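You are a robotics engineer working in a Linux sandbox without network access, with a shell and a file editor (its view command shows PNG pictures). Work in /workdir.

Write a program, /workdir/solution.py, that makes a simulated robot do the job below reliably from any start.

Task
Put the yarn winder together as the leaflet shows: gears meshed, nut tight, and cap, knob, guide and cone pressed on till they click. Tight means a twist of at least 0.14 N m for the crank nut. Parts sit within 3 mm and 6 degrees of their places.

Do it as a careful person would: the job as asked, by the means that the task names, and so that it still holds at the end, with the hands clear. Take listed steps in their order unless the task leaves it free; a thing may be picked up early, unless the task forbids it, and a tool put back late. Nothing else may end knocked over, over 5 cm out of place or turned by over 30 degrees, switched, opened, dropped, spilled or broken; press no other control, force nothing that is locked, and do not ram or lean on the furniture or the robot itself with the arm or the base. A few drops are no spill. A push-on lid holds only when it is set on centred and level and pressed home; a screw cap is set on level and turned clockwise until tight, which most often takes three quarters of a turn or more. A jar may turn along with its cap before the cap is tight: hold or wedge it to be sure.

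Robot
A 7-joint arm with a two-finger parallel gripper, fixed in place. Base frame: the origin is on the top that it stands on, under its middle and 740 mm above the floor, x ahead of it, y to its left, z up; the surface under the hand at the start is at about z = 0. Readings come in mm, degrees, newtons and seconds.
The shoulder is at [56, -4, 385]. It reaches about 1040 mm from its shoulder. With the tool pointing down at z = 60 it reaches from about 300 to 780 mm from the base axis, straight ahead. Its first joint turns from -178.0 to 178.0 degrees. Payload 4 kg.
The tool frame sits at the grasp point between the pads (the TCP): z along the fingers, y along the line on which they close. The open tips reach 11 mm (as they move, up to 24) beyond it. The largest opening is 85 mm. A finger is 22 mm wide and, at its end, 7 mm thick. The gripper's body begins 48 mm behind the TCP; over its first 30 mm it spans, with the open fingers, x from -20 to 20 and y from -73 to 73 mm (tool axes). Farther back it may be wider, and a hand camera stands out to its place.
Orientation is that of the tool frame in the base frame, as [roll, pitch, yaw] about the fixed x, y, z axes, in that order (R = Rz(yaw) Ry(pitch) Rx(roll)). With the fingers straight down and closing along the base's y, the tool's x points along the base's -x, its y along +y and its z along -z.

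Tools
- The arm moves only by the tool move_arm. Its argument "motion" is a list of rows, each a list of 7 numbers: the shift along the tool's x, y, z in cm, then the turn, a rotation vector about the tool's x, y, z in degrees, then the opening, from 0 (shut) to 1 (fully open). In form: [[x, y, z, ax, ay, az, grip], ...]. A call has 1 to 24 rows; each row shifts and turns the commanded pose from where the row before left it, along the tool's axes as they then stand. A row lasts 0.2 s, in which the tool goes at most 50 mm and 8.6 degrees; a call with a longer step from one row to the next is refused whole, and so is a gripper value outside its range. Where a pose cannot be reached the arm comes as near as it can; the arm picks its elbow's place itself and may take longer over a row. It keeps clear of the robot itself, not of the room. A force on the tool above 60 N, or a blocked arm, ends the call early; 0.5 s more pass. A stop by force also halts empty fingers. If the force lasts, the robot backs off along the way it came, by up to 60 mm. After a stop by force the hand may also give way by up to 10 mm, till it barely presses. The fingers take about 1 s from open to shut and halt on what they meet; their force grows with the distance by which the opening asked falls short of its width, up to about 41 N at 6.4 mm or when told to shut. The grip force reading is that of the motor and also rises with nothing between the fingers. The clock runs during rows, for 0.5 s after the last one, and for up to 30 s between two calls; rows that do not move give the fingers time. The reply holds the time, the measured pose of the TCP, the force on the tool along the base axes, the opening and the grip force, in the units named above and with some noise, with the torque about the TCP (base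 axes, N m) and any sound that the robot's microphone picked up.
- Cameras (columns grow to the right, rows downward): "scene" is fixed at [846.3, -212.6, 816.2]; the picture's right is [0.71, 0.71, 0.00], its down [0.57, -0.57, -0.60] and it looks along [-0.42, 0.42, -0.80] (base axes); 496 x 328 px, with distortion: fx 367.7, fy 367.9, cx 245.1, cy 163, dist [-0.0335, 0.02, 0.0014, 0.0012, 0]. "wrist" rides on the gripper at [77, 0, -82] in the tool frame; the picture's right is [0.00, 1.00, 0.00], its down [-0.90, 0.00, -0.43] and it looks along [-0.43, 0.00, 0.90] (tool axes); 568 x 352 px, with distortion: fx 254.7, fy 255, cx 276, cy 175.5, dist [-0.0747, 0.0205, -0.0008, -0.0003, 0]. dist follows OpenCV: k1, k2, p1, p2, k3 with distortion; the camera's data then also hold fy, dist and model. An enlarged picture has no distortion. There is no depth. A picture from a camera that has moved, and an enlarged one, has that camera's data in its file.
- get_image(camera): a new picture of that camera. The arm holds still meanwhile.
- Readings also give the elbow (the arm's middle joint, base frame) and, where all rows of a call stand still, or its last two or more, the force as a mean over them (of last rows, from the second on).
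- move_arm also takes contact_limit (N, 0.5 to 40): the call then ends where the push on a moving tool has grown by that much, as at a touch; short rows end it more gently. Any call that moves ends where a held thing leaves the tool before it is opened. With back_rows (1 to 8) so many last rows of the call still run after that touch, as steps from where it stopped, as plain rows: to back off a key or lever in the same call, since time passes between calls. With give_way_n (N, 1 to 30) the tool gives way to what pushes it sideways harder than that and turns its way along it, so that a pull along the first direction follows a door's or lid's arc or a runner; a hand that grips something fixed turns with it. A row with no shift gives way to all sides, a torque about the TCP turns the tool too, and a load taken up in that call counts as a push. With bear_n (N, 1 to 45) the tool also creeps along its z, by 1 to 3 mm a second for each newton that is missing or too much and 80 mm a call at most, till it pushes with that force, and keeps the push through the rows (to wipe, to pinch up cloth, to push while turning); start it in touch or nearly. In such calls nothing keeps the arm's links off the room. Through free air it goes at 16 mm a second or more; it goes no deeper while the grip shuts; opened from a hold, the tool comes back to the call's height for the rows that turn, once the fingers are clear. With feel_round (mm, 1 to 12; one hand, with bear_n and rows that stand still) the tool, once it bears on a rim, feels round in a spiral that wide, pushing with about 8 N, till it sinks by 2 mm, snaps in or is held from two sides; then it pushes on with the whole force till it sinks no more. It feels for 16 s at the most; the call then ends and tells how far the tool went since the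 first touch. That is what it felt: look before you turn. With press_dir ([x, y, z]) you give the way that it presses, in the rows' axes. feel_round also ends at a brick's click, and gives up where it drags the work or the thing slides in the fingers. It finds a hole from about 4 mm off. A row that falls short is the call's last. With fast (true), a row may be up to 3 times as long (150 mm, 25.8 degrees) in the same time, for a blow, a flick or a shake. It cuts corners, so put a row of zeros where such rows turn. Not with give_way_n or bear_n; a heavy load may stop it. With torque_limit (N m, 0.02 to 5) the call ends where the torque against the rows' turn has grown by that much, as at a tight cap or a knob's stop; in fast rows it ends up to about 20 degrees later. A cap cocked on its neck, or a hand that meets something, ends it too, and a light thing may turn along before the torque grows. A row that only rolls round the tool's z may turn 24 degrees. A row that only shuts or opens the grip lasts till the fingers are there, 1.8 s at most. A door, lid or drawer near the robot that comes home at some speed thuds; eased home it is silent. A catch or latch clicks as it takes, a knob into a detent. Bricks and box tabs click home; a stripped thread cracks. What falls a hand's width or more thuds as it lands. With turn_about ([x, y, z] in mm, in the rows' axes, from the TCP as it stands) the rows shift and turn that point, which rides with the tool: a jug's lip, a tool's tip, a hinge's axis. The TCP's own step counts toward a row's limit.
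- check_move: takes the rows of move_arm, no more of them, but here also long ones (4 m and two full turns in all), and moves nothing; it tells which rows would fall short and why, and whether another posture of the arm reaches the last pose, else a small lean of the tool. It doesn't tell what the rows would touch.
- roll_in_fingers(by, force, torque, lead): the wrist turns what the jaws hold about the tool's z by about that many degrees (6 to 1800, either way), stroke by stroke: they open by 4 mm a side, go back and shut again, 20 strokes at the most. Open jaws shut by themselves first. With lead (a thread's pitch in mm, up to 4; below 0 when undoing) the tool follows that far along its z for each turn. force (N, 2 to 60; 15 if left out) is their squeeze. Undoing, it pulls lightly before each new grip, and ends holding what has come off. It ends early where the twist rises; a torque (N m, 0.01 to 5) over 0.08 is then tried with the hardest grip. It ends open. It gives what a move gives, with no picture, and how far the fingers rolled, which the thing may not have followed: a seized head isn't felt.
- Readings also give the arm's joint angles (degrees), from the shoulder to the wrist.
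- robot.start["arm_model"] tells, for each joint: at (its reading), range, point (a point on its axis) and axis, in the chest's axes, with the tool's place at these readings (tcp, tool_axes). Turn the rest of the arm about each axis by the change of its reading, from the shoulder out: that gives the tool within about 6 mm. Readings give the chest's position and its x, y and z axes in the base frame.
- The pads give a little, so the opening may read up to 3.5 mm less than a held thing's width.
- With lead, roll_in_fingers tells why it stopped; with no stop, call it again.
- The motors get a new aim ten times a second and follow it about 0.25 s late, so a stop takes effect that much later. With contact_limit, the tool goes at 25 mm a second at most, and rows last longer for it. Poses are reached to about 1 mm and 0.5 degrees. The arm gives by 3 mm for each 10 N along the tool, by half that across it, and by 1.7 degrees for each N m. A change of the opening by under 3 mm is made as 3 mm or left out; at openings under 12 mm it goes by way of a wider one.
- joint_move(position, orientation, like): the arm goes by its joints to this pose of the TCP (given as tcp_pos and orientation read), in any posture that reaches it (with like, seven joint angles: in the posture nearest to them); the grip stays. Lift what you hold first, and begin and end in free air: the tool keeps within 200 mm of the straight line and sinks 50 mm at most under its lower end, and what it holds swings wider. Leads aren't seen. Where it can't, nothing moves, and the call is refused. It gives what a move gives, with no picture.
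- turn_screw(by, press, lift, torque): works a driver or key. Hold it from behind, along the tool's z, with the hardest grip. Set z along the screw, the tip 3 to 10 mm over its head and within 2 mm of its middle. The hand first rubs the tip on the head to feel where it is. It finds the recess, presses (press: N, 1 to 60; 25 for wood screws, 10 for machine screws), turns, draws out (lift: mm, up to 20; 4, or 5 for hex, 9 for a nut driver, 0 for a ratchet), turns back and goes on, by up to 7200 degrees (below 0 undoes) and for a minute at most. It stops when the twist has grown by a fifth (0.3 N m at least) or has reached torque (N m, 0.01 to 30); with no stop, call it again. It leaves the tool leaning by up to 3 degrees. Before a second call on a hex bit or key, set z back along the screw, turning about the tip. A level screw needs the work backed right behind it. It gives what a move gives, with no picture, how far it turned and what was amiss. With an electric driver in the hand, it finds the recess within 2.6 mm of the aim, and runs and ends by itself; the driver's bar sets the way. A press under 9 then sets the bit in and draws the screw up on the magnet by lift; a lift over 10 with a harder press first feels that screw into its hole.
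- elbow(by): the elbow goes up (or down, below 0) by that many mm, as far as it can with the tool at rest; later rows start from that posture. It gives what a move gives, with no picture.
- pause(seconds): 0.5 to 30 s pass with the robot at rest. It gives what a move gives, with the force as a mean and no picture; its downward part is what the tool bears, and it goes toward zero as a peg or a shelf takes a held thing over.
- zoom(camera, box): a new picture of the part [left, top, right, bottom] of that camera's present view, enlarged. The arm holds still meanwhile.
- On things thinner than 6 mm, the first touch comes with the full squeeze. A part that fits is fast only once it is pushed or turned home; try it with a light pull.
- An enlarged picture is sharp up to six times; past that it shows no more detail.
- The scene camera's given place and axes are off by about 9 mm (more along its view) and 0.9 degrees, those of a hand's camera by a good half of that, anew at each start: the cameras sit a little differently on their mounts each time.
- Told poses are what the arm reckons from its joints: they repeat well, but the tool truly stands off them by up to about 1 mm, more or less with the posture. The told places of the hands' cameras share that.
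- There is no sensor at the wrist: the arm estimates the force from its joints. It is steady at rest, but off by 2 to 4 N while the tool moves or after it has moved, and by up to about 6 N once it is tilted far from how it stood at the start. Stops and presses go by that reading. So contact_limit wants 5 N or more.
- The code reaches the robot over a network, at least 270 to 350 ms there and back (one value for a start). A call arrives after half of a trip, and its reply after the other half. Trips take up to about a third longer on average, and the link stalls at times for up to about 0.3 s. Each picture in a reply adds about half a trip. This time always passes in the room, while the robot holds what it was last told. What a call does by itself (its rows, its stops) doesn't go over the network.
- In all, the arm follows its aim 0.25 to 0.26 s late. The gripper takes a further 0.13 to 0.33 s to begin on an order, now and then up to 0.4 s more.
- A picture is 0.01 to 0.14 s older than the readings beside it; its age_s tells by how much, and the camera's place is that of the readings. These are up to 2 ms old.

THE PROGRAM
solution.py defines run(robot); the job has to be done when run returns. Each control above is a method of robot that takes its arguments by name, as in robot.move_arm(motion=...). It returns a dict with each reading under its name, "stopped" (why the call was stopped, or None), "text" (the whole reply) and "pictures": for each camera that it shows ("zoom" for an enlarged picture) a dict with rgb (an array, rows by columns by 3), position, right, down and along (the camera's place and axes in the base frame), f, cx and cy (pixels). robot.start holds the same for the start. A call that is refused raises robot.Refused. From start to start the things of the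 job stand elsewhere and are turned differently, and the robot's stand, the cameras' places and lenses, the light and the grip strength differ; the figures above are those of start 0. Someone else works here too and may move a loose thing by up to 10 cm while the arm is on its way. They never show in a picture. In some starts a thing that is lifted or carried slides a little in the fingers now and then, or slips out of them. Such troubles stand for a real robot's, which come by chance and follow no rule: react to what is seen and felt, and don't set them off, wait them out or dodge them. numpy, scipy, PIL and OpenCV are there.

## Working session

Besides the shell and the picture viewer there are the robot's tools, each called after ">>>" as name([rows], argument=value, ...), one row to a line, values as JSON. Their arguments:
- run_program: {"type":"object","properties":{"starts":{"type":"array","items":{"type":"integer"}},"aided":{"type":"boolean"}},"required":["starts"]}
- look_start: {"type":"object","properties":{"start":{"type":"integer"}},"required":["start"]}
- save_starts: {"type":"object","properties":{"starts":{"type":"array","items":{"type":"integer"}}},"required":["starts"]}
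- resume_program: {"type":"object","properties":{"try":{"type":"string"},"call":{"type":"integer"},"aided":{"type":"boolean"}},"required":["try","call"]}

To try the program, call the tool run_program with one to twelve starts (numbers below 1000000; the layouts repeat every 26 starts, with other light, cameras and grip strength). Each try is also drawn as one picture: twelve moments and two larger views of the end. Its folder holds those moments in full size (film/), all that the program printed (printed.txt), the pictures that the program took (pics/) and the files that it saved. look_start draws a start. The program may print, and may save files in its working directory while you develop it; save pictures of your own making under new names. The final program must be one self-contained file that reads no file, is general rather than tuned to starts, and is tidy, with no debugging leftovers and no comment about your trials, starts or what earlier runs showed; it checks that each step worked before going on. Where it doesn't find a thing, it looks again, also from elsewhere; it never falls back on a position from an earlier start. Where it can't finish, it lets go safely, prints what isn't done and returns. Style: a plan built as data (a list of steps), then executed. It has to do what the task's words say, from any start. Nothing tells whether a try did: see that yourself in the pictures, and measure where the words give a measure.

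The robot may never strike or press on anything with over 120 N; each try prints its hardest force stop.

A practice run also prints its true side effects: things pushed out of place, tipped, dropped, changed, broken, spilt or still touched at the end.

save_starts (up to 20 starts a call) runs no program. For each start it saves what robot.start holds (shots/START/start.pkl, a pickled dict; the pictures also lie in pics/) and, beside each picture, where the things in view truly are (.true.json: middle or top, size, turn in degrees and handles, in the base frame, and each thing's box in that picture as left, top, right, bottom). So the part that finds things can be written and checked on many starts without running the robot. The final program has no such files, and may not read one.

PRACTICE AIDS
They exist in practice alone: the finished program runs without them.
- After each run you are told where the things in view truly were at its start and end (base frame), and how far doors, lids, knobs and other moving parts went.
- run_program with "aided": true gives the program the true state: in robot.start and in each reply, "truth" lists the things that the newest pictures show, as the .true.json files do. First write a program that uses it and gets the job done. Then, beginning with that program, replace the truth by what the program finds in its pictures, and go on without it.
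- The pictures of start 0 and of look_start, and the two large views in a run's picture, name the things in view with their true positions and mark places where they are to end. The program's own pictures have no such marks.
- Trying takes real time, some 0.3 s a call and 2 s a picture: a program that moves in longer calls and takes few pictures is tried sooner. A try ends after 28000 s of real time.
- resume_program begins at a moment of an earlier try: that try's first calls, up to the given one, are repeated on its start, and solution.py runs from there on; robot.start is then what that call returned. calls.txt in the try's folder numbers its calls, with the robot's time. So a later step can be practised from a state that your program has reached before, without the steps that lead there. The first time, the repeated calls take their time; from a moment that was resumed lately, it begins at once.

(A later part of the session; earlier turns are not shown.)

```bash
cd /workdir && ls && cat src/00_head.py src/10_shapes.py
```

```text
dev
out
pics
runs
shots
solution.py
src
start0
"""Puts the yarn winder together as its leaflet shows.

The hand camera surveys the table and is calibrated on the winder's base. Each part is then found
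by its colour, measured by fitting its outline, taken with a grasp that is planned clear of
everything else, and fitted by feel. Lengths are in mm, angles in degrees and forces in N; a pose
is a 4 x 4 matrix in the robot's base frame.
"""
import functools
import itertools
import math
from dataclasses import dataclass, field

import cv2
import numpy as np
from scipy import fft, ndimage
from scipy.spatial.transform import Rotation

UP = np.array([0.0, 0.0, 1.0])


class Setback(Exception):
    """Something did not go as planned; the step may be tried again."""


# ------------------------------------------------------------------------------------- geometry

def frame(place=(0, 0, 0), axes=None):
    pose = np.eye(4)
    pose[:3, 3] = place
    if axes is not None:
        pose[:3, :3] = axes
    return pose


def turn(*vector):
    """The rotation matrix of a rotation vector given in degrees."""
    return cv2.Rodrigues(np.radians(np.array(vector, float)))[0]


def turn_of(axes):
    return np.degrees(Rotation.from_matrix(axes).as_rotvec())


def spun(pose, angle):
    """The pose turned about its own z."""
    return pose @ frame(axes=turn(0, 0, angle))


def shifted(pose, shift):
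    return frame(pose[:3, 3] + shift, pose[:3, :3])


def inverse(pose):
    return frame(-pose[:3, 3] @ pose[:3, :3], pose[:3, :3].T)


def carry(pose, points):
    return np.asarray(points, float) @ pose[:3, :3].T + pose[:3, 3]


def unit(vectors):
    return vectors / (np.linalg.norm(vectors, axis=-1, keepdims=True) + 1e-12)


def length(vector):
    return float(np.linalg.norm(vector))


def angle_between(a, b):
    return math.degrees(math.acos(np.clip(unit(a) @ unit(b), -1, 1)))


def heading(vector):
    return math.degrees(math.atan2(vector[1], vector[0]))


def wrapped(angle):
    return (angle + 180) % 360 - 180


def pointing(yaw, tilt):
    """Axes whose z leans by `tilt` from the vertical towards the heading `yaw`."""
    return turn(0, 0, yaw) @ turn(0, tilt, 0)


def circle(count):
    angles = np.arange(count) * 2 * np.pi / count
    return np.c_[np.cos(angles), np.sin(angles), np.zeros(count)]


def line(start, end, step=45.0, swing=8.0):
    """Poses from `start` (left out) straight to `end`, at most `step` mm and `swing` deg apart."""
    shift = end[:3, 3] - start[:3, 3]
    twist = turn_of(start[:3, :3].T @ end[:3, :3])
    count = max(1, math.ceil(max(length(shift) / step, length(twist) / swing)))
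    return [frame(start[:3, 3] + shift * t, start[:3, :3] @ turn(*twist * t))
            for t in np.arange(1, count + 1) / count]


# --------------------------------------------------------------------------------------- shapes

class Solid:
    """A box, or a cylinder about its z: what clearances and lines of sight are reckoned with."""

    def __init__(self, pose, half, is_round=False):
        self.pose, self.half, self.is_round = pose, np.array(half, float), is_round
        self.back = inverse(pose)
        rim = circle(16) if is_round else np.array([[1, 1, 0], [-1, 1, 0], [-1, -1, 0], [1, -1, 0]])
        self.corners = carry(pose, np.vstack([rim - UP, rim + UP]) * self.half)

    def moved(self, pose):
        return Solid(pose @ self.pose, self.half, self.is_round)

    def distance(self, points):
        local = np.abs(carry(self.back, points))
        if self.is_round:
            over = np.stack([np.hypot(local[..., 0], local[..., 1]) - self.half[0],
                             local[..., 2] - self.half[2]], -1)
        else:
            over = local - self.half
        return np.linalg.norm(np.maximum(over, 0), axis=-1) + np.minimum(over.max(-1), 0)

    def hides(self, points, eye):
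        """Whether the solid stands between each point and the eye."""
        origin = carry(self.back, eye)
        rays = carry(self.back, points) - origin + 1e-9
        ends = np.stack([(-self.half - origin) / rays, (self.half - origin) / rays])
        enter, leave = ends.min(0).max(-1), ends.max(0).min(-1)
        if self.is_round:
            a, b = (rays[:, :2] ** 2).sum(1), rays[:, :2] @ origin[:2]
            root = np.sqrt(np.maximum(b * b - a * (origin[:2] @ origin[:2] - self.half[0] ** 2), 0))
            enter, leave = np.maximum(enter, (-b - root) / a), np.minimum(leave, (root - b) / a)
        return np.maximum(enter, 0) < np.minimum(leave, 1 - 1.5 / np.linalg.norm(rays, axis=1))

    def surface(self, step):
        spans = [np.linspace(-h, h, math.ceil(2 * h / step) + 1) for h in self.half]
        if self.is_round:
            radius, top = self.half[0], self.half[2]
            rings = [(radius, z) for z in spans[2]]
            rings += [(r, z) for r in np.arange(radius - step, 0, -step) for z in (-top, top)]
            local = np.vstack([circle(math.ceil(6.3 * r / step) + 2) * r + UP * z for r, z in rings])
        else:
            local = np.stack(np.meshgrid(*spans), -1).reshape(-1, 3)
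            local = local[(np.abs(local) > self.half - 1e-6).any(1)]
        return carry(self.pose, local)


def box(xs, ys, zs, pose=frame()):
    spans = np.array([xs, ys, zs], float)
    return Solid(pose @ frame(spans.mean(1)), np.abs(spans[:, 1] - spans[:, 0]) / 2)


def drum(radius, low, high, pose=frame()):
    return Solid(pose @ frame(UP * (low + high) / 2), (radius, radius, (high - low) / 2), True)


class Lathe:
    """A turned form. Its profile lists (radius, height): outwards, up the side, and inwards."""

    def __init__(self, profile, pose=frame(), lowest_edge=-1.0):
        self.profile, self.pose, self.back = np.array(profile, float), pose, inverse(pose)
        self.steps = np.diff(self.profile, axis=0)
        normals = unit(self.steps[:, ::-1] * (1, -1))
        points, tangents, sides, marks = [], [], [], []
        for i, (radius, z) in enumerate(self.profile[1:-1]):
            if z >= lowest_edge:
                rim = circle(int(np.clip(3.2 * radius, 14, 64)))
                points.append(rim * radius + UP * z)
                tangents.append(np.cross(UP, rim))
                sides.append(np.stack([rim * n[0] + UP * n[1] for n in normals[i:i + 2]], 1))
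                marks.append(np.full(len(rim), normals[i] @ normals[i + 1] < 0.8))
        self.rims = [np.concatenate(part) for part in (points, tangents, sides, marks)]
        self.walls = np.array([(*(start + step * t), step[0] / step[1])
                               for start, step in zip(self.profile, self.steps)
                               if step[1] > 1.4 and start[1] >= lowest_edge
                               for t in (np.arange(0.5, step[1] / 2.2) * 2.2 / step[1])]).reshape(-1, 3)

    def edges(self, eye):
        """Points, tangents and outward normals (zero at a crease) of the edges that face the eye."""
        eye = carry(self.back, eye)
        points, tangents, outward = facing_edges(*self.rims, eye)
        radius, z, slope = self.walls.T
        cosine = (radius + slope * (eye[2] - z)) / (math.hypot(eye[0], eye[1]) + 1e-9)
        seen = np.abs(cosine) < 1
        for side in (-1, 1):
            angle = math.atan2(eye[1], eye[0]) + side * np.arccos(cosine[seen])
            out = np.c_[np.cos(angle), np.sin(angle), 0 * angle]
            points = np.vstack([points, out * radius[seen, None] + UP * z[seen, None]])
            tangents = np.vstack([tangents, out * slope[seen, None] + UP])
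            outward = np.vstack([outward, out])
        axes = self.pose[:3, :3].T
        return carry(self.pose, points), tangents @ axes, outward @ axes

    def contains(self, points):
        local = carry(self.back, points)
        radius, z = np.hypot(local[..., 0], local[..., 1]), local[..., 2]
        inside = np.zeros(z.shape, bool)
        for (r0, z0), (dr, dz) in zip(self.profile, self.steps):
            if dz:
                inside ^= ((z0 > z) != (z0 + dz > z)) & (radius + 0.15 * np.sign(dz) < r0 + (z - z0) * dr / dz)
        return inside


class Slab:
    """A box whose straight edges are fitted, apart from those that lie on the table."""

    def __init__(self, solid, step=6.0):
        self.solid = solid
        rows = []
        for along, a, b in ((0, 1, 2), (1, 0, 2), (2, 0, 1)):
            for side_a, side_b in itertools.product((-1, 1), (1,) if along < 2 else (-1, 1)):
                normals = np.eye(3)[[a, b]] * [[side_a], [side_b]]
                for t in np.arange(step / 2 - solid.half[along], solid.half[along] - 2, step):
                    rows.append((normals.sum(0) * solid.half + np.eye(3)[along] * t, np.eye(3)[along], normals))
        points, tangents, sides = map(np.array, zip(*rows))
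        axes = solid.pose[:3, :3].T
        self.rims = carry(solid.pose, points), tangents @ axes, sides @ axes, np.zeros(len(rows), bool)

    def edges(self, eye):
        return facing_edges(*self.rims, eye)

    def contains(self, points):
        return self.solid.distance(points) < -0.2


def facing_edges(points, tangents, sides, creased, eye):
    facing = np.einsum('nsk,nk->ns', sides, eye - points) > 0
    outline = facing[:, 0] != facing[:, 1]
    seen = outline | (facing[:, 0] & creased)
    return points[seen], tangents[seen], (unit(sides.sum(1)) * outline[:, None])[seen]


class Shape:
    """A rigid thing: exact `forms` for fitting its edges, and `solids` for its bulk."""

    def __init__(self, forms, solids, step=3.0):
        self.forms, self.solids = forms, solids
        self.cloud = np.vstack([solid.surface(step) for solid in solids])
        self.middle = (self.cloud.min(0) + self.cloud.max(0)) / 2
        self.radius = np.linalg.norm(self.cloud - self.middle, axis=1).max()

    def edges(self, eye):
        """The edges that the shape does not hide itself: points, tangents, outward normals."""
        points, tangents, outward = map(np.vstack, zip(*(form.edges(eye) for form in self.forms)))
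        reach = np.cumsum(np.linspace(0.8, 3.0, 40))
        rays = points[:, None] + unit(eye - points)[:, None] * reach[reach < 2 * self.radius, None]
        seen = ~np.any([form.contains(rays).any(1) for form in self.forms], axis=0)
        return points[seen], tangents[seen], outward[seen]


def rounded_top(radius, top, rounding):
    return [(radius - rounding * (1 - math.cos(a)), top - rounding * (1 - math.sin(a)))
            for a in np.radians([0, 30, 60, 90])] + [(0, top)]


def bore_mouth(radius, depth):
    return [(0, depth), (radius, depth), (radius, 1.1), (radius + 1.1, 0)]


def pin(radius, low, top):
    return [(radius, low), (radius, top - 1.1), (radius - 1.1, top), (0, top)]


def wheel(root, hub, *extras):
    profile = [(5.15, 0), (root, 0), (root, 10), (hub, 10), (hub, 24), (6.2, 24), (5.15, 22.9), (5.15, 0)]
    return Shape([Lathe(profile, lowest_edge=8)], [drum(root + 4.6, 0, 10), drum(hub, 10, 24), *extras])


def at_x(x):
    return frame((x, 0, 0))


# The base's frame lies on the table under the idler's axle; its x points to the crank's axle.
SOCKET, SPINDLE, AXLE, CRANK = at_x(-120.4), at_x(-45.4), at_x(0), at_x(67.8)
WASHER = [(0, 16), (10, 16), (10, 18)]
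PLATE = box((-136, 115.5), (-36.2, 36.2), (0, 15.6))
TABS = [box((x - 12, x + 12), (side * 36, side * 59.5), (0, 3)) for x in (-84.5, 70) for side in (-1, 1)]
BASE_SHAPE = Shape(
    [Lathe(WASHER + pin(4, 18, 50), SPINDLE), Lathe(WASHER + pin(5, 18, 52.5), AXLE),
     Lathe(WASHER + [(5, 18), (5, 42)] + pin(2.95, 42, 56), CRANK),
     Lathe([(0, 16), (10.9, 16), (10.9, 36), (6.2, 36), (4.7, 34.5), (4.7, 18), (0, 18)], SOCKET), Slab(PLATE)],
    [PLATE, *TABS, drum(4, 16, 50, SPINDLE), drum(5, 16, 52.5, AXLE), drum(5, 16, 42, CRANK),
     drum(3, 42, 56, CRANK), drum(11, 16, 36, SOCKET)], step=4)

BLOCK_BODY = box((-75, 75), (-40, 40), (0, 20))
BLOCK_HOLES = [frame((x, 0, 4)) for x in (-49.5, 49.5)]
BLOCK_SHAPE = Shape([Slab(BLOCK_BODY)], [BLOCK_BODY, drum(5, 20, 33, at_x(-35)), drum(5, 20, 33, at_x(35))], step=4)

# The leaflet's frame lies under the middle of its lower edge; it leans back towards +y.
LEAFLET_SHAPE = Shape([], [box((-212, 212), (0, 297), (-3, 0), frame(axes=turn(63.5, 0, 0))),
                           box((-212, 212), (0, 195), (0, 3)), box((-212, 212), (135, 195), (0, 265))], step=6)

CRANK_PIN = frame((28, 0, 10))
BARREL = frame((0, 0, 24), turn(0, 22, 0))
EYELET = frame((0, 0, 120), turn(90, 0, 0))

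SMALL_GEAR_SHAPE = Shape(
    [Lathe([(0, 0), (14.9, 0), (14.9, 10), (9.5, 10), (9.5, 40)] + pin(5, 40, 54), lowest_edge=8)],
    [drum(19.5, 0, 10), drum(9.5, 10, 40), drum(5, 40, 54)])
IDLER_SHAPE = wheel(24.9, 9.5)
CRANK_GEAR_SHAPE = wheel(37.2, 10.8, drum(3.5, 0, 16, CRANK_PIN))
PIN_SHAPE = Shape([Lathe([(0, 0)] + pin(3.35, 0, 16))], [drum(3.4, 0, 16)])
NUT_SHAPE = Shape([Lathe([(3.2, 0), (12.8, 0), (12.8, 14.5), (3.2, 14.5), (3.2, 0)])], [drum(13, 0, 15)])
CAP_SHAPE = Shape([Lathe(bore_mouth(5, 10) + [(9, 0)] + rounded_top(9, 15, 2.8))], [drum(9, 0, 15)])
KNOB_SHAPE = Shape([Lathe(bore_mouth(3.7, 15) + [(8.45, 0)] + rounded_top(8.45, 40, 3.8))], [drum(8.5, 0, 40)])
GUIDE_SHAPE = Shape(
    [Lathe([(0, 0), (3.4, 0), (4.5, 1.1), (4.5, 16), (8, 16), (8, 49), (3.5, 55), (1.7, 55), (1.7, 109), (0, 109)]),
     Lathe([(9.4 + 1.6 * math.cos(a), 2 * math.sin(a)) for a in np.radians(np.arange(-120, 301, 60))], EYELET, -3)],
    [drum(4.5, 0, 16), drum(8, 16, 53), drum(1.8, 53, 109), drum(11, -3, 3, EYELET)])
CONE_SHAPE = Shape(
    [Lathe([(0, 0), (41.8, 0), (41.8, 4.1), (17.8, 4.1), (14.6, 83), (16, 84), (16, 88), (14, 90), (0, 90)], BARREL),
     Lathe(bore_mouth(5.2, 13) + [(10.45, 0), (10.45, 28), (0, 28)])],
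    [drum(42, 0, 4, BARREL), drum(17.3, 4, 44, BARREL), drum(15.8, 44, 90, BARREL), drum(10.5, 0, 24)])

STAND = Shape([], [box((-110, 130), (-170, 190), (0, 102)), drum(55, 0, 440, at_x(60)),
                   drum(30, 0, 900, frame((-70, 160, 0)))], step=6)


def fingertip(gap):
    """How far the fingertips reach beyond the TCP at this opening."""
    return 11 + 0.95 * (math.sqrt(57.1 ** 2 - (gap / 2 - 5) ** 2) - 43)


def fingers(gap, widest=None):
    """The fingers in the tool's frame, at one opening or swept from `gap` to `widest`."""
    inner, outer = gap / 2, (widest or gap) / 2
    tip, back = fingertip(gap), fingertip(widest or gap)
    link = frame((0, outer + 25, back - 51), turn(-140 - 1.1 * outer, 0, 0))
    finger = [box((-11, 11), (inner, outer + 7.5), (back - 38, tip)),
              box((-11, 11), (inner, outer + 12.5), (back - 42, tip - 6)),
              box((-19, 19), (inner + 2, outer + 16), (-70, tip - 39)),
              box((-14, 14), (inner + 2, outer + 30), (back - 60, tip - 42)),
              box((-14, 14), (-8, 8), (-6, 55), link)]
    return finger + [solid.moved(spun(frame(), 180)) for solid in finger] + [box((-20, 20), (-62, 62), (-95, -60))]


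WRIST = [drum(40, -110, -64), drum(47, -345, -100), box((-68, -35), (-22, 22), (-135, -75)),
         box((-17, 17), (-25, 25), (-38, 2), frame((77, 0, -82), turn(0, -25.5, 0))),
         box((30, 80), (-15, 15), (-135, -98)), box((30, 85), (-50, 50), (-195, -135))]
```

```bash
cd /workdir && cat src/20_arm.py src/30_vision.py
```

```text
# ------------------------------------------------------------------------------------------ arm

SHOULDER = np.array([60.0, 0.0, 384.8])
UPPER_ARM, FOREARM, HAND = 420.7, 314.3, 309.5
JOINT_RANGES = np.array([(-120, 120), (0, 115), (-90, 90), (14, 143), (-175, 175), (-113, 113), (-170, 170)])
DOWN = np.diag([1.0, -1.0, -1.0])
WIDEST = 85.0


def joints_for(poses):
    """Joint angles that put the tool at each pose with the elbow up and the third joint at zero."""
    poses = np.reshape(poses, (-1, 4, 4))
    wrist = poses[:, :3, 3] - HAND * poses[:, :3, 2] - SHOULDER
    bend = np.arccos(np.clip(((wrist ** 2).sum(1) - UPPER_ARM ** 2 - FOREARM ** 2)
                             / (2 * UPPER_ARM * FOREARM), -1, 1))
    swing = np.arctan2(wrist[:, 1], wrist[:, 0])
    lean = (np.arctan2(np.hypot(wrist[:, 0], wrist[:, 1]), wrist[:, 2])
            - np.arctan2(FOREARM * np.sin(bend), UPPER_ARM + FOREARM * np.cos(bend)))
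    forearm = Rotation.from_euler('ZY', np.c_[swing, lean + bend])
    along = forearm.apply(poses[:, :3, 2], inverse=True)
    roll = np.arctan(-along[:, 1] / (along[:, 0] + 1e-9)) * (np.abs(along[:, 1]) > 0.02)
    pitch = np.arctan2(along[:, 0] * np.cos(roll) - along[:, 1] * np.sin(roll), along[:, 2])
    across = (forearm * Rotation.from_euler('ZY', np.c_[-roll, pitch])).apply(poses[:, :3, 0], inverse=True)
    return np.degrees(np.c_[swing, lean, 0 * lean, bend, roll, pitch, np.arctan2(across[:, 1], -across[:, 0])])


def poses_at(joints):
    """The tool's pose for each row of joint angles."""
    swing, lean, twist, bend, roll, pitch, spin = np.radians(np.reshape(joints, (-1, 7))).T
    upper = Rotation.from_euler('ZYZ', np.c_[swing, lean, -twist])
    forearm = upper * Rotation.from_euler('YZ', np.c_[bend, -roll])
    poses = np.tile(np.eye(4), (len(swing), 1, 1))
    poses[:, :3, :3] = (forearm * Rotation.from_euler('YZ', np.c_[pitch, np.pi - spin])).as_matrix()
    poses[:, :3, 3] = SHOULDER + upper.apply(UP * UPPER_ARM) + forearm.apply(UP * FOREARM) + HAND * poses[:, :3, 2]
    return poses


def leeway(joints):
    """For each row of joint angles, how far it stays from the limits; below 0 is out of reach."""
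    return np.minimum(joints - JOINT_RANGES[:, 0], JOINT_RANGES[:, 1] - joints).min(-1)


class Arm:
    """The robot's controls in terms of poses, with the newest readings."""

    def __init__(self, robot):
        self.robot = robot
        self.clicks = 0
        self.note(robot.start)
        self.opening = min(self.gap, WIDEST)

    def note(self, reply):
        self.pose = frame(reply['tcp_pos'], Rotation.from_euler('xyz', reply['orientation'], degrees=True).as_matrix())
        self.gap, self.joints = reply['finger_gap'], np.array(reply['joint angles'])
        self.force, self.text = np.array(reply['force']), reply['text']
        self.clicks += sum(row.startswith('heard') and ('snap' in row or 'click' in row)
                           for row in self.text.splitlines())

    def call(self, control, **arguments):
        try:
            reply = getattr(self.robot, control)(**arguments)
        except self.robot.Refused as refusal:
            raise Setback(f'{control} was refused: {refusal}') from None
        if 'tcp_pos' in reply:
            self.note(reply)
        return reply

    def follow(self, poses, rest=1, **options):
        """Moves through the poses and rests for some rows. Tells whether something stopped it."""
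        rows = []
        for before, after in zip([self.pose, *poses], poses):
            step = inverse(before) @ after
            rows.append([*step[:3, 3] / 10, *turn_of(step[:3, :3])])
        rows = [[*map(float, row), self.opening / WIDEST] for row in rows + [[0] * 6] * rest]
        for part in np.array_split(rows, math.ceil(len(rows) / 24)):
            if self.call('move_arm', motion=part.tolist(), **options)['stopped']:
                return True
        return False

    def go(self, pose, step=45.0):
        return self.follow(line(self.pose, pose, step))

    def feel(self, pose, force):
        """Goes slowly towards the pose. Tells whether it ended at a touch."""
        return self.follow(line(self.pose, pose, 4.0, 4.0), rest=0, contact_limit=force)

    def jaws(self, opening):
        self.opening = float(min(opening, WIDEST))
        self.follow([])

    def is_at(self, pose, reach=5.0):
        off = inverse(pose) @ self.pose
        return length(off[:3, 3]) < reach and length(turn_of(off[:3, :3])) < 3

    def take_posture(self, pose):
        """Goes to the pose by the joints, into the posture that all plans reckon with."""
        angles = Rotation.from_matrix(pose[:3, :3]).as_euler('xyz', degrees=True)
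        self.call('joint_move', position=pose[:3, 3].tolist(), orientation=angles.tolist(),
                  like=joints_for(pose)[0].tolist())


# --------------------------------------------------------------------------------------- vision

@dataclass(frozen=True)
class Colour:
    """A wedge about grey in the plane of log(red / green) and log(blue / green)."""
    hue: float
    least: float
    most: float
    width: float
    flare: float = 0.0


TABLE = Colour(136, 0.135, 0.48, 0.12)
BLUE = Colour(134, 0.47, 2.0, 0.2)
GREY = Colour(-55, -0.145, 0.07, 0.08)
WHITE = Colour(-55, -0.145, 0.035, 0.08)
CREAM = Colour(-60, -0.145, 0.22, 0.08)
RED = Colour(-3, 0.2, 3.0, 0.03, 0.25)
YELLOW = Colour(-79, 0.35, 3.0, 0.02, 0.18)
WOOD = Colour(-52, 0.14, 0.7, 0.03, 0.22)
GREY_FROM_TABLE = np.array([0.205, -0.195], np.float32)


def picture_pose(picture):
    axes = np.array([picture['right'], picture['down'], picture['along']], float).T
    return frame(picture['position'], Rotation.from_matrix(axes).as_matrix())


def sample(image, pixels):
    """The image's values at an array of pixels that has two axes before the last."""
    pixels = np.clip(pixels, -9, 9999).astype(np.float32)
    return cv2.remap(image, pixels[..., 0], pixels[..., 1], cv2.INTER_LINEAR)


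def outlines(corners, size, grow=0):
    """A mask of the convex hulls of some sets of pixels."""
    mask = np.zeros(size, np.uint8)
    for pixels in corners:
        hull = cv2.convexHull(np.round(np.clip(pixels, -9999, 9999) * 8).astype(np.int32))
        cv2.fillConvexPoly(mask, hull, 1, shift=3)
    return (cv2.dilate(mask, np.ones((2 * grow + 1,) * 2)) if grow else mask) > 0


class View:
    """One undistorted picture of the hand camera."""

    def __init__(self, picture, camera, gap):
        self.camera, self.told = camera, picture_pose(picture)
        self.tool = self.told @ inverse(camera.place)
        self.hand = [solid.moved(self.tool) for solid in fingers(gap)]
        self.focal, self.centre = picture['f'], np.array([picture['cx'], picture['cy']])
        self.size = picture['rgb'].shape[:2]
        self.logs = np.log(cv2.GaussianBlur(np.asarray(picture['rgb'], np.float32), (0, 0), 0.8) + 8)
        self.chroma = self.logs[..., ::2] - self.logs[..., 1:2]

    @property
    def eye(self):
        return self.told @ self.camera.error

    def project(self, points):
        local = carry(inverse(self.eye), points)
        return local[..., :2] / np.maximum(local[..., 2:], 1e-3) * self.focal + self.centre

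    def shows(self, points, blockers=(), border=3):
        """Which points lie in the picture with neither the hand nor a blocker in front."""
        pixels, eye = self.project(points), self.eye[:3, 3]
        seen = ((pixels >= border) & (pixels < np.array(self.size[::-1]) - 1 - border)).all(-1)
        for solid in (*self.hand, *blockers):
            seen[seen] = ~solid.hides(points[seen], eye)
        return seen

    def grain(self, point):
        """How many mm a pixel spans at the point."""
        return carry(inverse(self.eye), point)[2] / self.focal

    def at_height(self, pixel, height):
        ray = self.eye[:3, :3] @ (*(pixel - self.centre) / self.focal, 1)
        return self.eye[:3, 3] + ray * (height - self.eye[2, 3]) / ray[2]

    def cover(self, solids, grow=0):
        return outlines([self.project(solid.corners) for solid in solids], self.size, grow)

    def likeness(self, colour):
        """For each pixel, from 0 to 1, how surely it has the colour."""
        axes = turn(0, 0, colour.hue)[:2, :2].astype(np.float32)
        along, across = cv2.split(cv2.transform(self.chroma - self.camera.grey, axes.T))
        inside = np.minimum(np.minimum(along - colour.least, colour.most - along),
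                            colour.width + colour.flare * along - np.abs(across))
        return np.clip(0.5 + inside / 0.04, 0, 1)


class Camera:
    """The hand camera, with the error of its told place and the tint in which it shows grey."""

    def __init__(self, arm):
        picture = arm.robot.start['pictures']['wrist']
        self.arm = arm
        self.place = inverse(arm.pose) @ picture_pose(picture)
        self.error = frame()
        self.grey = None
        self.lens = np.array([[picture['f'], 0, picture['cx']], [0, picture['f'], picture['cy']], [0, 0, 1]])
        self.distortion = np.array(picture.get('dist', np.zeros(5)), float)
        self.size = np.array(picture['rgb'].shape[1::-1])

    def take(self, corners):
        reply = self.arm.call('zoom', camera='wrist', box=[int(round(c)) for c in corners])
        return View(reply['pictures']['zoom'], self, self.arm.gap)

    def wide(self):
        return self.take([0, 0, *self.size])

    def close(self, point, radius):
        """An enlarged picture of a ball about the point."""
        local = carry(inverse(self.arm.pose @ self.place @ self.error), point)
        local[2] = max(local[2], 0.5 * length(local))
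        pixel = cv2.projectPoints(local[None], np.zeros(3), np.zeros(3), self.lens, self.distortion)[0][0, 0]
        half = self.size * np.clip(self.lens[0, 0] * radius * length(local) / local[2] ** 2 / self.size[1], 1 / 12, 0.5)
        pixel = np.clip(pixel, half, self.size - half)
        return self.take([*pixel - half, *pixel + half])

    def balance(self, views):
        """Learns the tint of grey from the table, the bluest large thing in the views."""
        chroma = np.vstack([view.chroma[view.logs.mean(2) > 3.8] for view in views])
        blueness = chroma[:, 1] - chroma[:, 0]
        self.grey = np.median(chroma[blueness > np.percentile(blueness, 97) - 0.15], 0) + GREY_FROM_TABLE


def find_edges(view, like, shape, pose, reach, blockers):
    """Seeks the shape's edges within `reach` mm of where the pose puts them.

    Gives for each edge point in view its place, the direction of the search, the offset found
    and a weight, and also what share of the points was in view.
    """
    eye = view.eye[:3, 3]
    points, tangents, outward = shape.edges(carry(inverse(pose), eye))
    points = carry(pose, points)
    seen = view.shows(points, blockers)
    points, tangents, outward = points[seen], tangents[seen] @ pose[:3, :3].T, outward[seen] @ pose[:3, :3].T
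    if len(points) < 4:
        return np.zeros((0, 3)), np.zeros((0, 3)), np.zeros(0), np.zeros(0), 0.0
    across = unit(np.cross(points - eye, tangents))
    across[(across * outward).sum(1) < 0] *= -1
    grain = view.grain(points.mean(0))
    reach = max(reach, 2 * grain)
    count = math.ceil(2 * reach / grain) + 6
    offsets = np.arange(-count, count + 1) * grain / 2
    pixels = view.project(points)
    strides = view.project(points + across) - pixels
    lines = pixels[:, None] + strides[:, None] * offsets[:, None]
    aside = unit(strides[:, None, ::-1] * (1, -1))
    profiles = np.mean([sample(view.logs, lines + aside * k) for k in (-1.5, 0, 1.5)], 0)
    slope = np.linalg.norm(profiles[:, 6:-4] - profiles[:, 4:-6], axis=2)
    before, peak, after = slope[:, :-2], slope[:, 1:-1], slope[:, 2:]
    colours = sample(like, lines)
    inner, outer = colours[:, :-12], colours[:, 12:]
    fitting = np.where(outward.any(1)[:, None], (0.15 + 0.85 * inner) * (1 - 0.35 * outer), 0.7)
    weights = np.clip((peak - 0.015) / 0.07, 0, 1) * fitting * (peak >= after) * (peak > before)
    offsets = offsets[6:-6]
    best = np.arange(len(points)), (weights * np.exp(-(offsets / reach) ** 2)).argmax(1)
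    bend = np.minimum(before[best] - 2 * peak[best] + after[best], -1e-9)
    found = offsets[best[1]] + np.clip((before[best] - after[best]) / bend, -1, 1) * grain / 4
    return points, across, found, weights[best], seen.mean()


def fit(thing, pose, views, slack, blockers=(), axes=np.eye(3), reaches=(4, 2, 1, 0.6), camera_slack=None):
    """Moves the pose until the thing's edges lie on those in the views; gives it with a score of 0 to 1.

    `slack` says how far it may be off along and about `axes`. With `camera_slack`, the error of
    the camera's told place is fitted along with it.
    """
    likes = [view.likeness(thing.colour) for view in views]
    stiffness = 1 / np.r_[slack, np.full(6, 1e-3) if camera_slack is None else camera_slack] ** 2
    total, score = np.zeros(12), 0.0
    for reach in reaches:
        pivot = carry(pose, thing.shape.middle)
        rows, offsets, weights, grains, shares = [], [], [], [], []
        for view, like in zip(views, likes):
            points, across, found, weight, share = find_edges(view, like, thing.shape, pose, reach, blockers)
            eye = view.eye
            rows.append(np.c_[across @ axes, np.radians(np.cross(points - pivot, across) @ axes),
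                              -across @ eye[:3, :3], -np.radians(np.cross(points - eye[:3, 3], across) @ eye[:3, :3])])
            offsets.append(found)
            weights.append(weight)
            grains.append(np.full(len(found), view.grain(pivot)))
            shares.append(share)
        rows, offsets, weights, grains = map(np.concatenate, (rows, offsets, weights, grains))
        if len(rows) < 8:
            return pose, 0.0
        noise, step = np.maximum(0.25, 0.7 * grains), np.zeros(12)
        for spread in np.linspace(reach, reach / 4, 8):
            trust = weights / (1 + ((offsets - rows @ step) / np.maximum(spread, noise)) ** 2) ** 2 / (2 * noise) ** 2
            step = np.linalg.solve(rows.T @ (rows * trust[:, None]) + np.diag(stiffness),
                                   rows.T @ (offsets * trust) - stiffness * total)
        total += step
        pose = frame(pivot + axes @ step[:3], turn(*axes @ step[3:6])) @ shifted(pose, -pivot)
        if camera_slack is not None:
            views[0].camera.error = views[0].camera.error @ frame(step[6:9], turn(*step[9:]))
        agreement = weights * np.exp(-((offsets - rows @ step) / (2 * noise)) ** 2)
        score = agreement.mean() * min(1.0, 2 * max(shares))
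    return pose, float(score)


def match_silhouettes(view, evidence, shape, poses):
    """Slides each pose, at its height, to where its silhouette takes in the most evidence.

    The poses share the place of their middle. Gives them best first, each with its mean evidence.
    """
    cells = 64
    middle = carry(poses[0], shape.middle)
    scale = shape.radius / 16 / view.grain(middle)
    corner = view.project(middle) - scale * cells / 2
    patch = sample(cv2.GaussianBlur(evidence, (0, 0), scale / 2.5),
                   corner + scale * np.dstack(np.meshgrid(*[np.arange(cells)] * 2)))
    corners = [(view.project(solid.corners @ poses[:, :3, :3].transpose(0, 2, 1) + poses[:, None, :3, 3]) - corner) / scale
               for solid in shape.solids]
    stamps = np.array([outlines(pixels, (cells, cells)) for pixels in zip(*corners)], np.float32)
    sums = fft.irfft2(fft.rfft2(patch) * fft.rfft2(stamps).conj())
    sums = np.roll(sums, (14, 14), (1, 2))[:, :29, :29].reshape(len(poses), -1)
    matches = []
    for i in np.argsort(-sums.max(1))[:200]:
        down, right = np.array(divmod(sums[i].argmax(), 29)) - 14
        was = carry(poses[i], shape.middle)
        now = view.at_height(view.project(was) + scale * np.array([right, down]), was[2])
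        matches.append((shifted(poses[i], now - was), sums[i].max() / stamps[i].sum()))
    return matches
```

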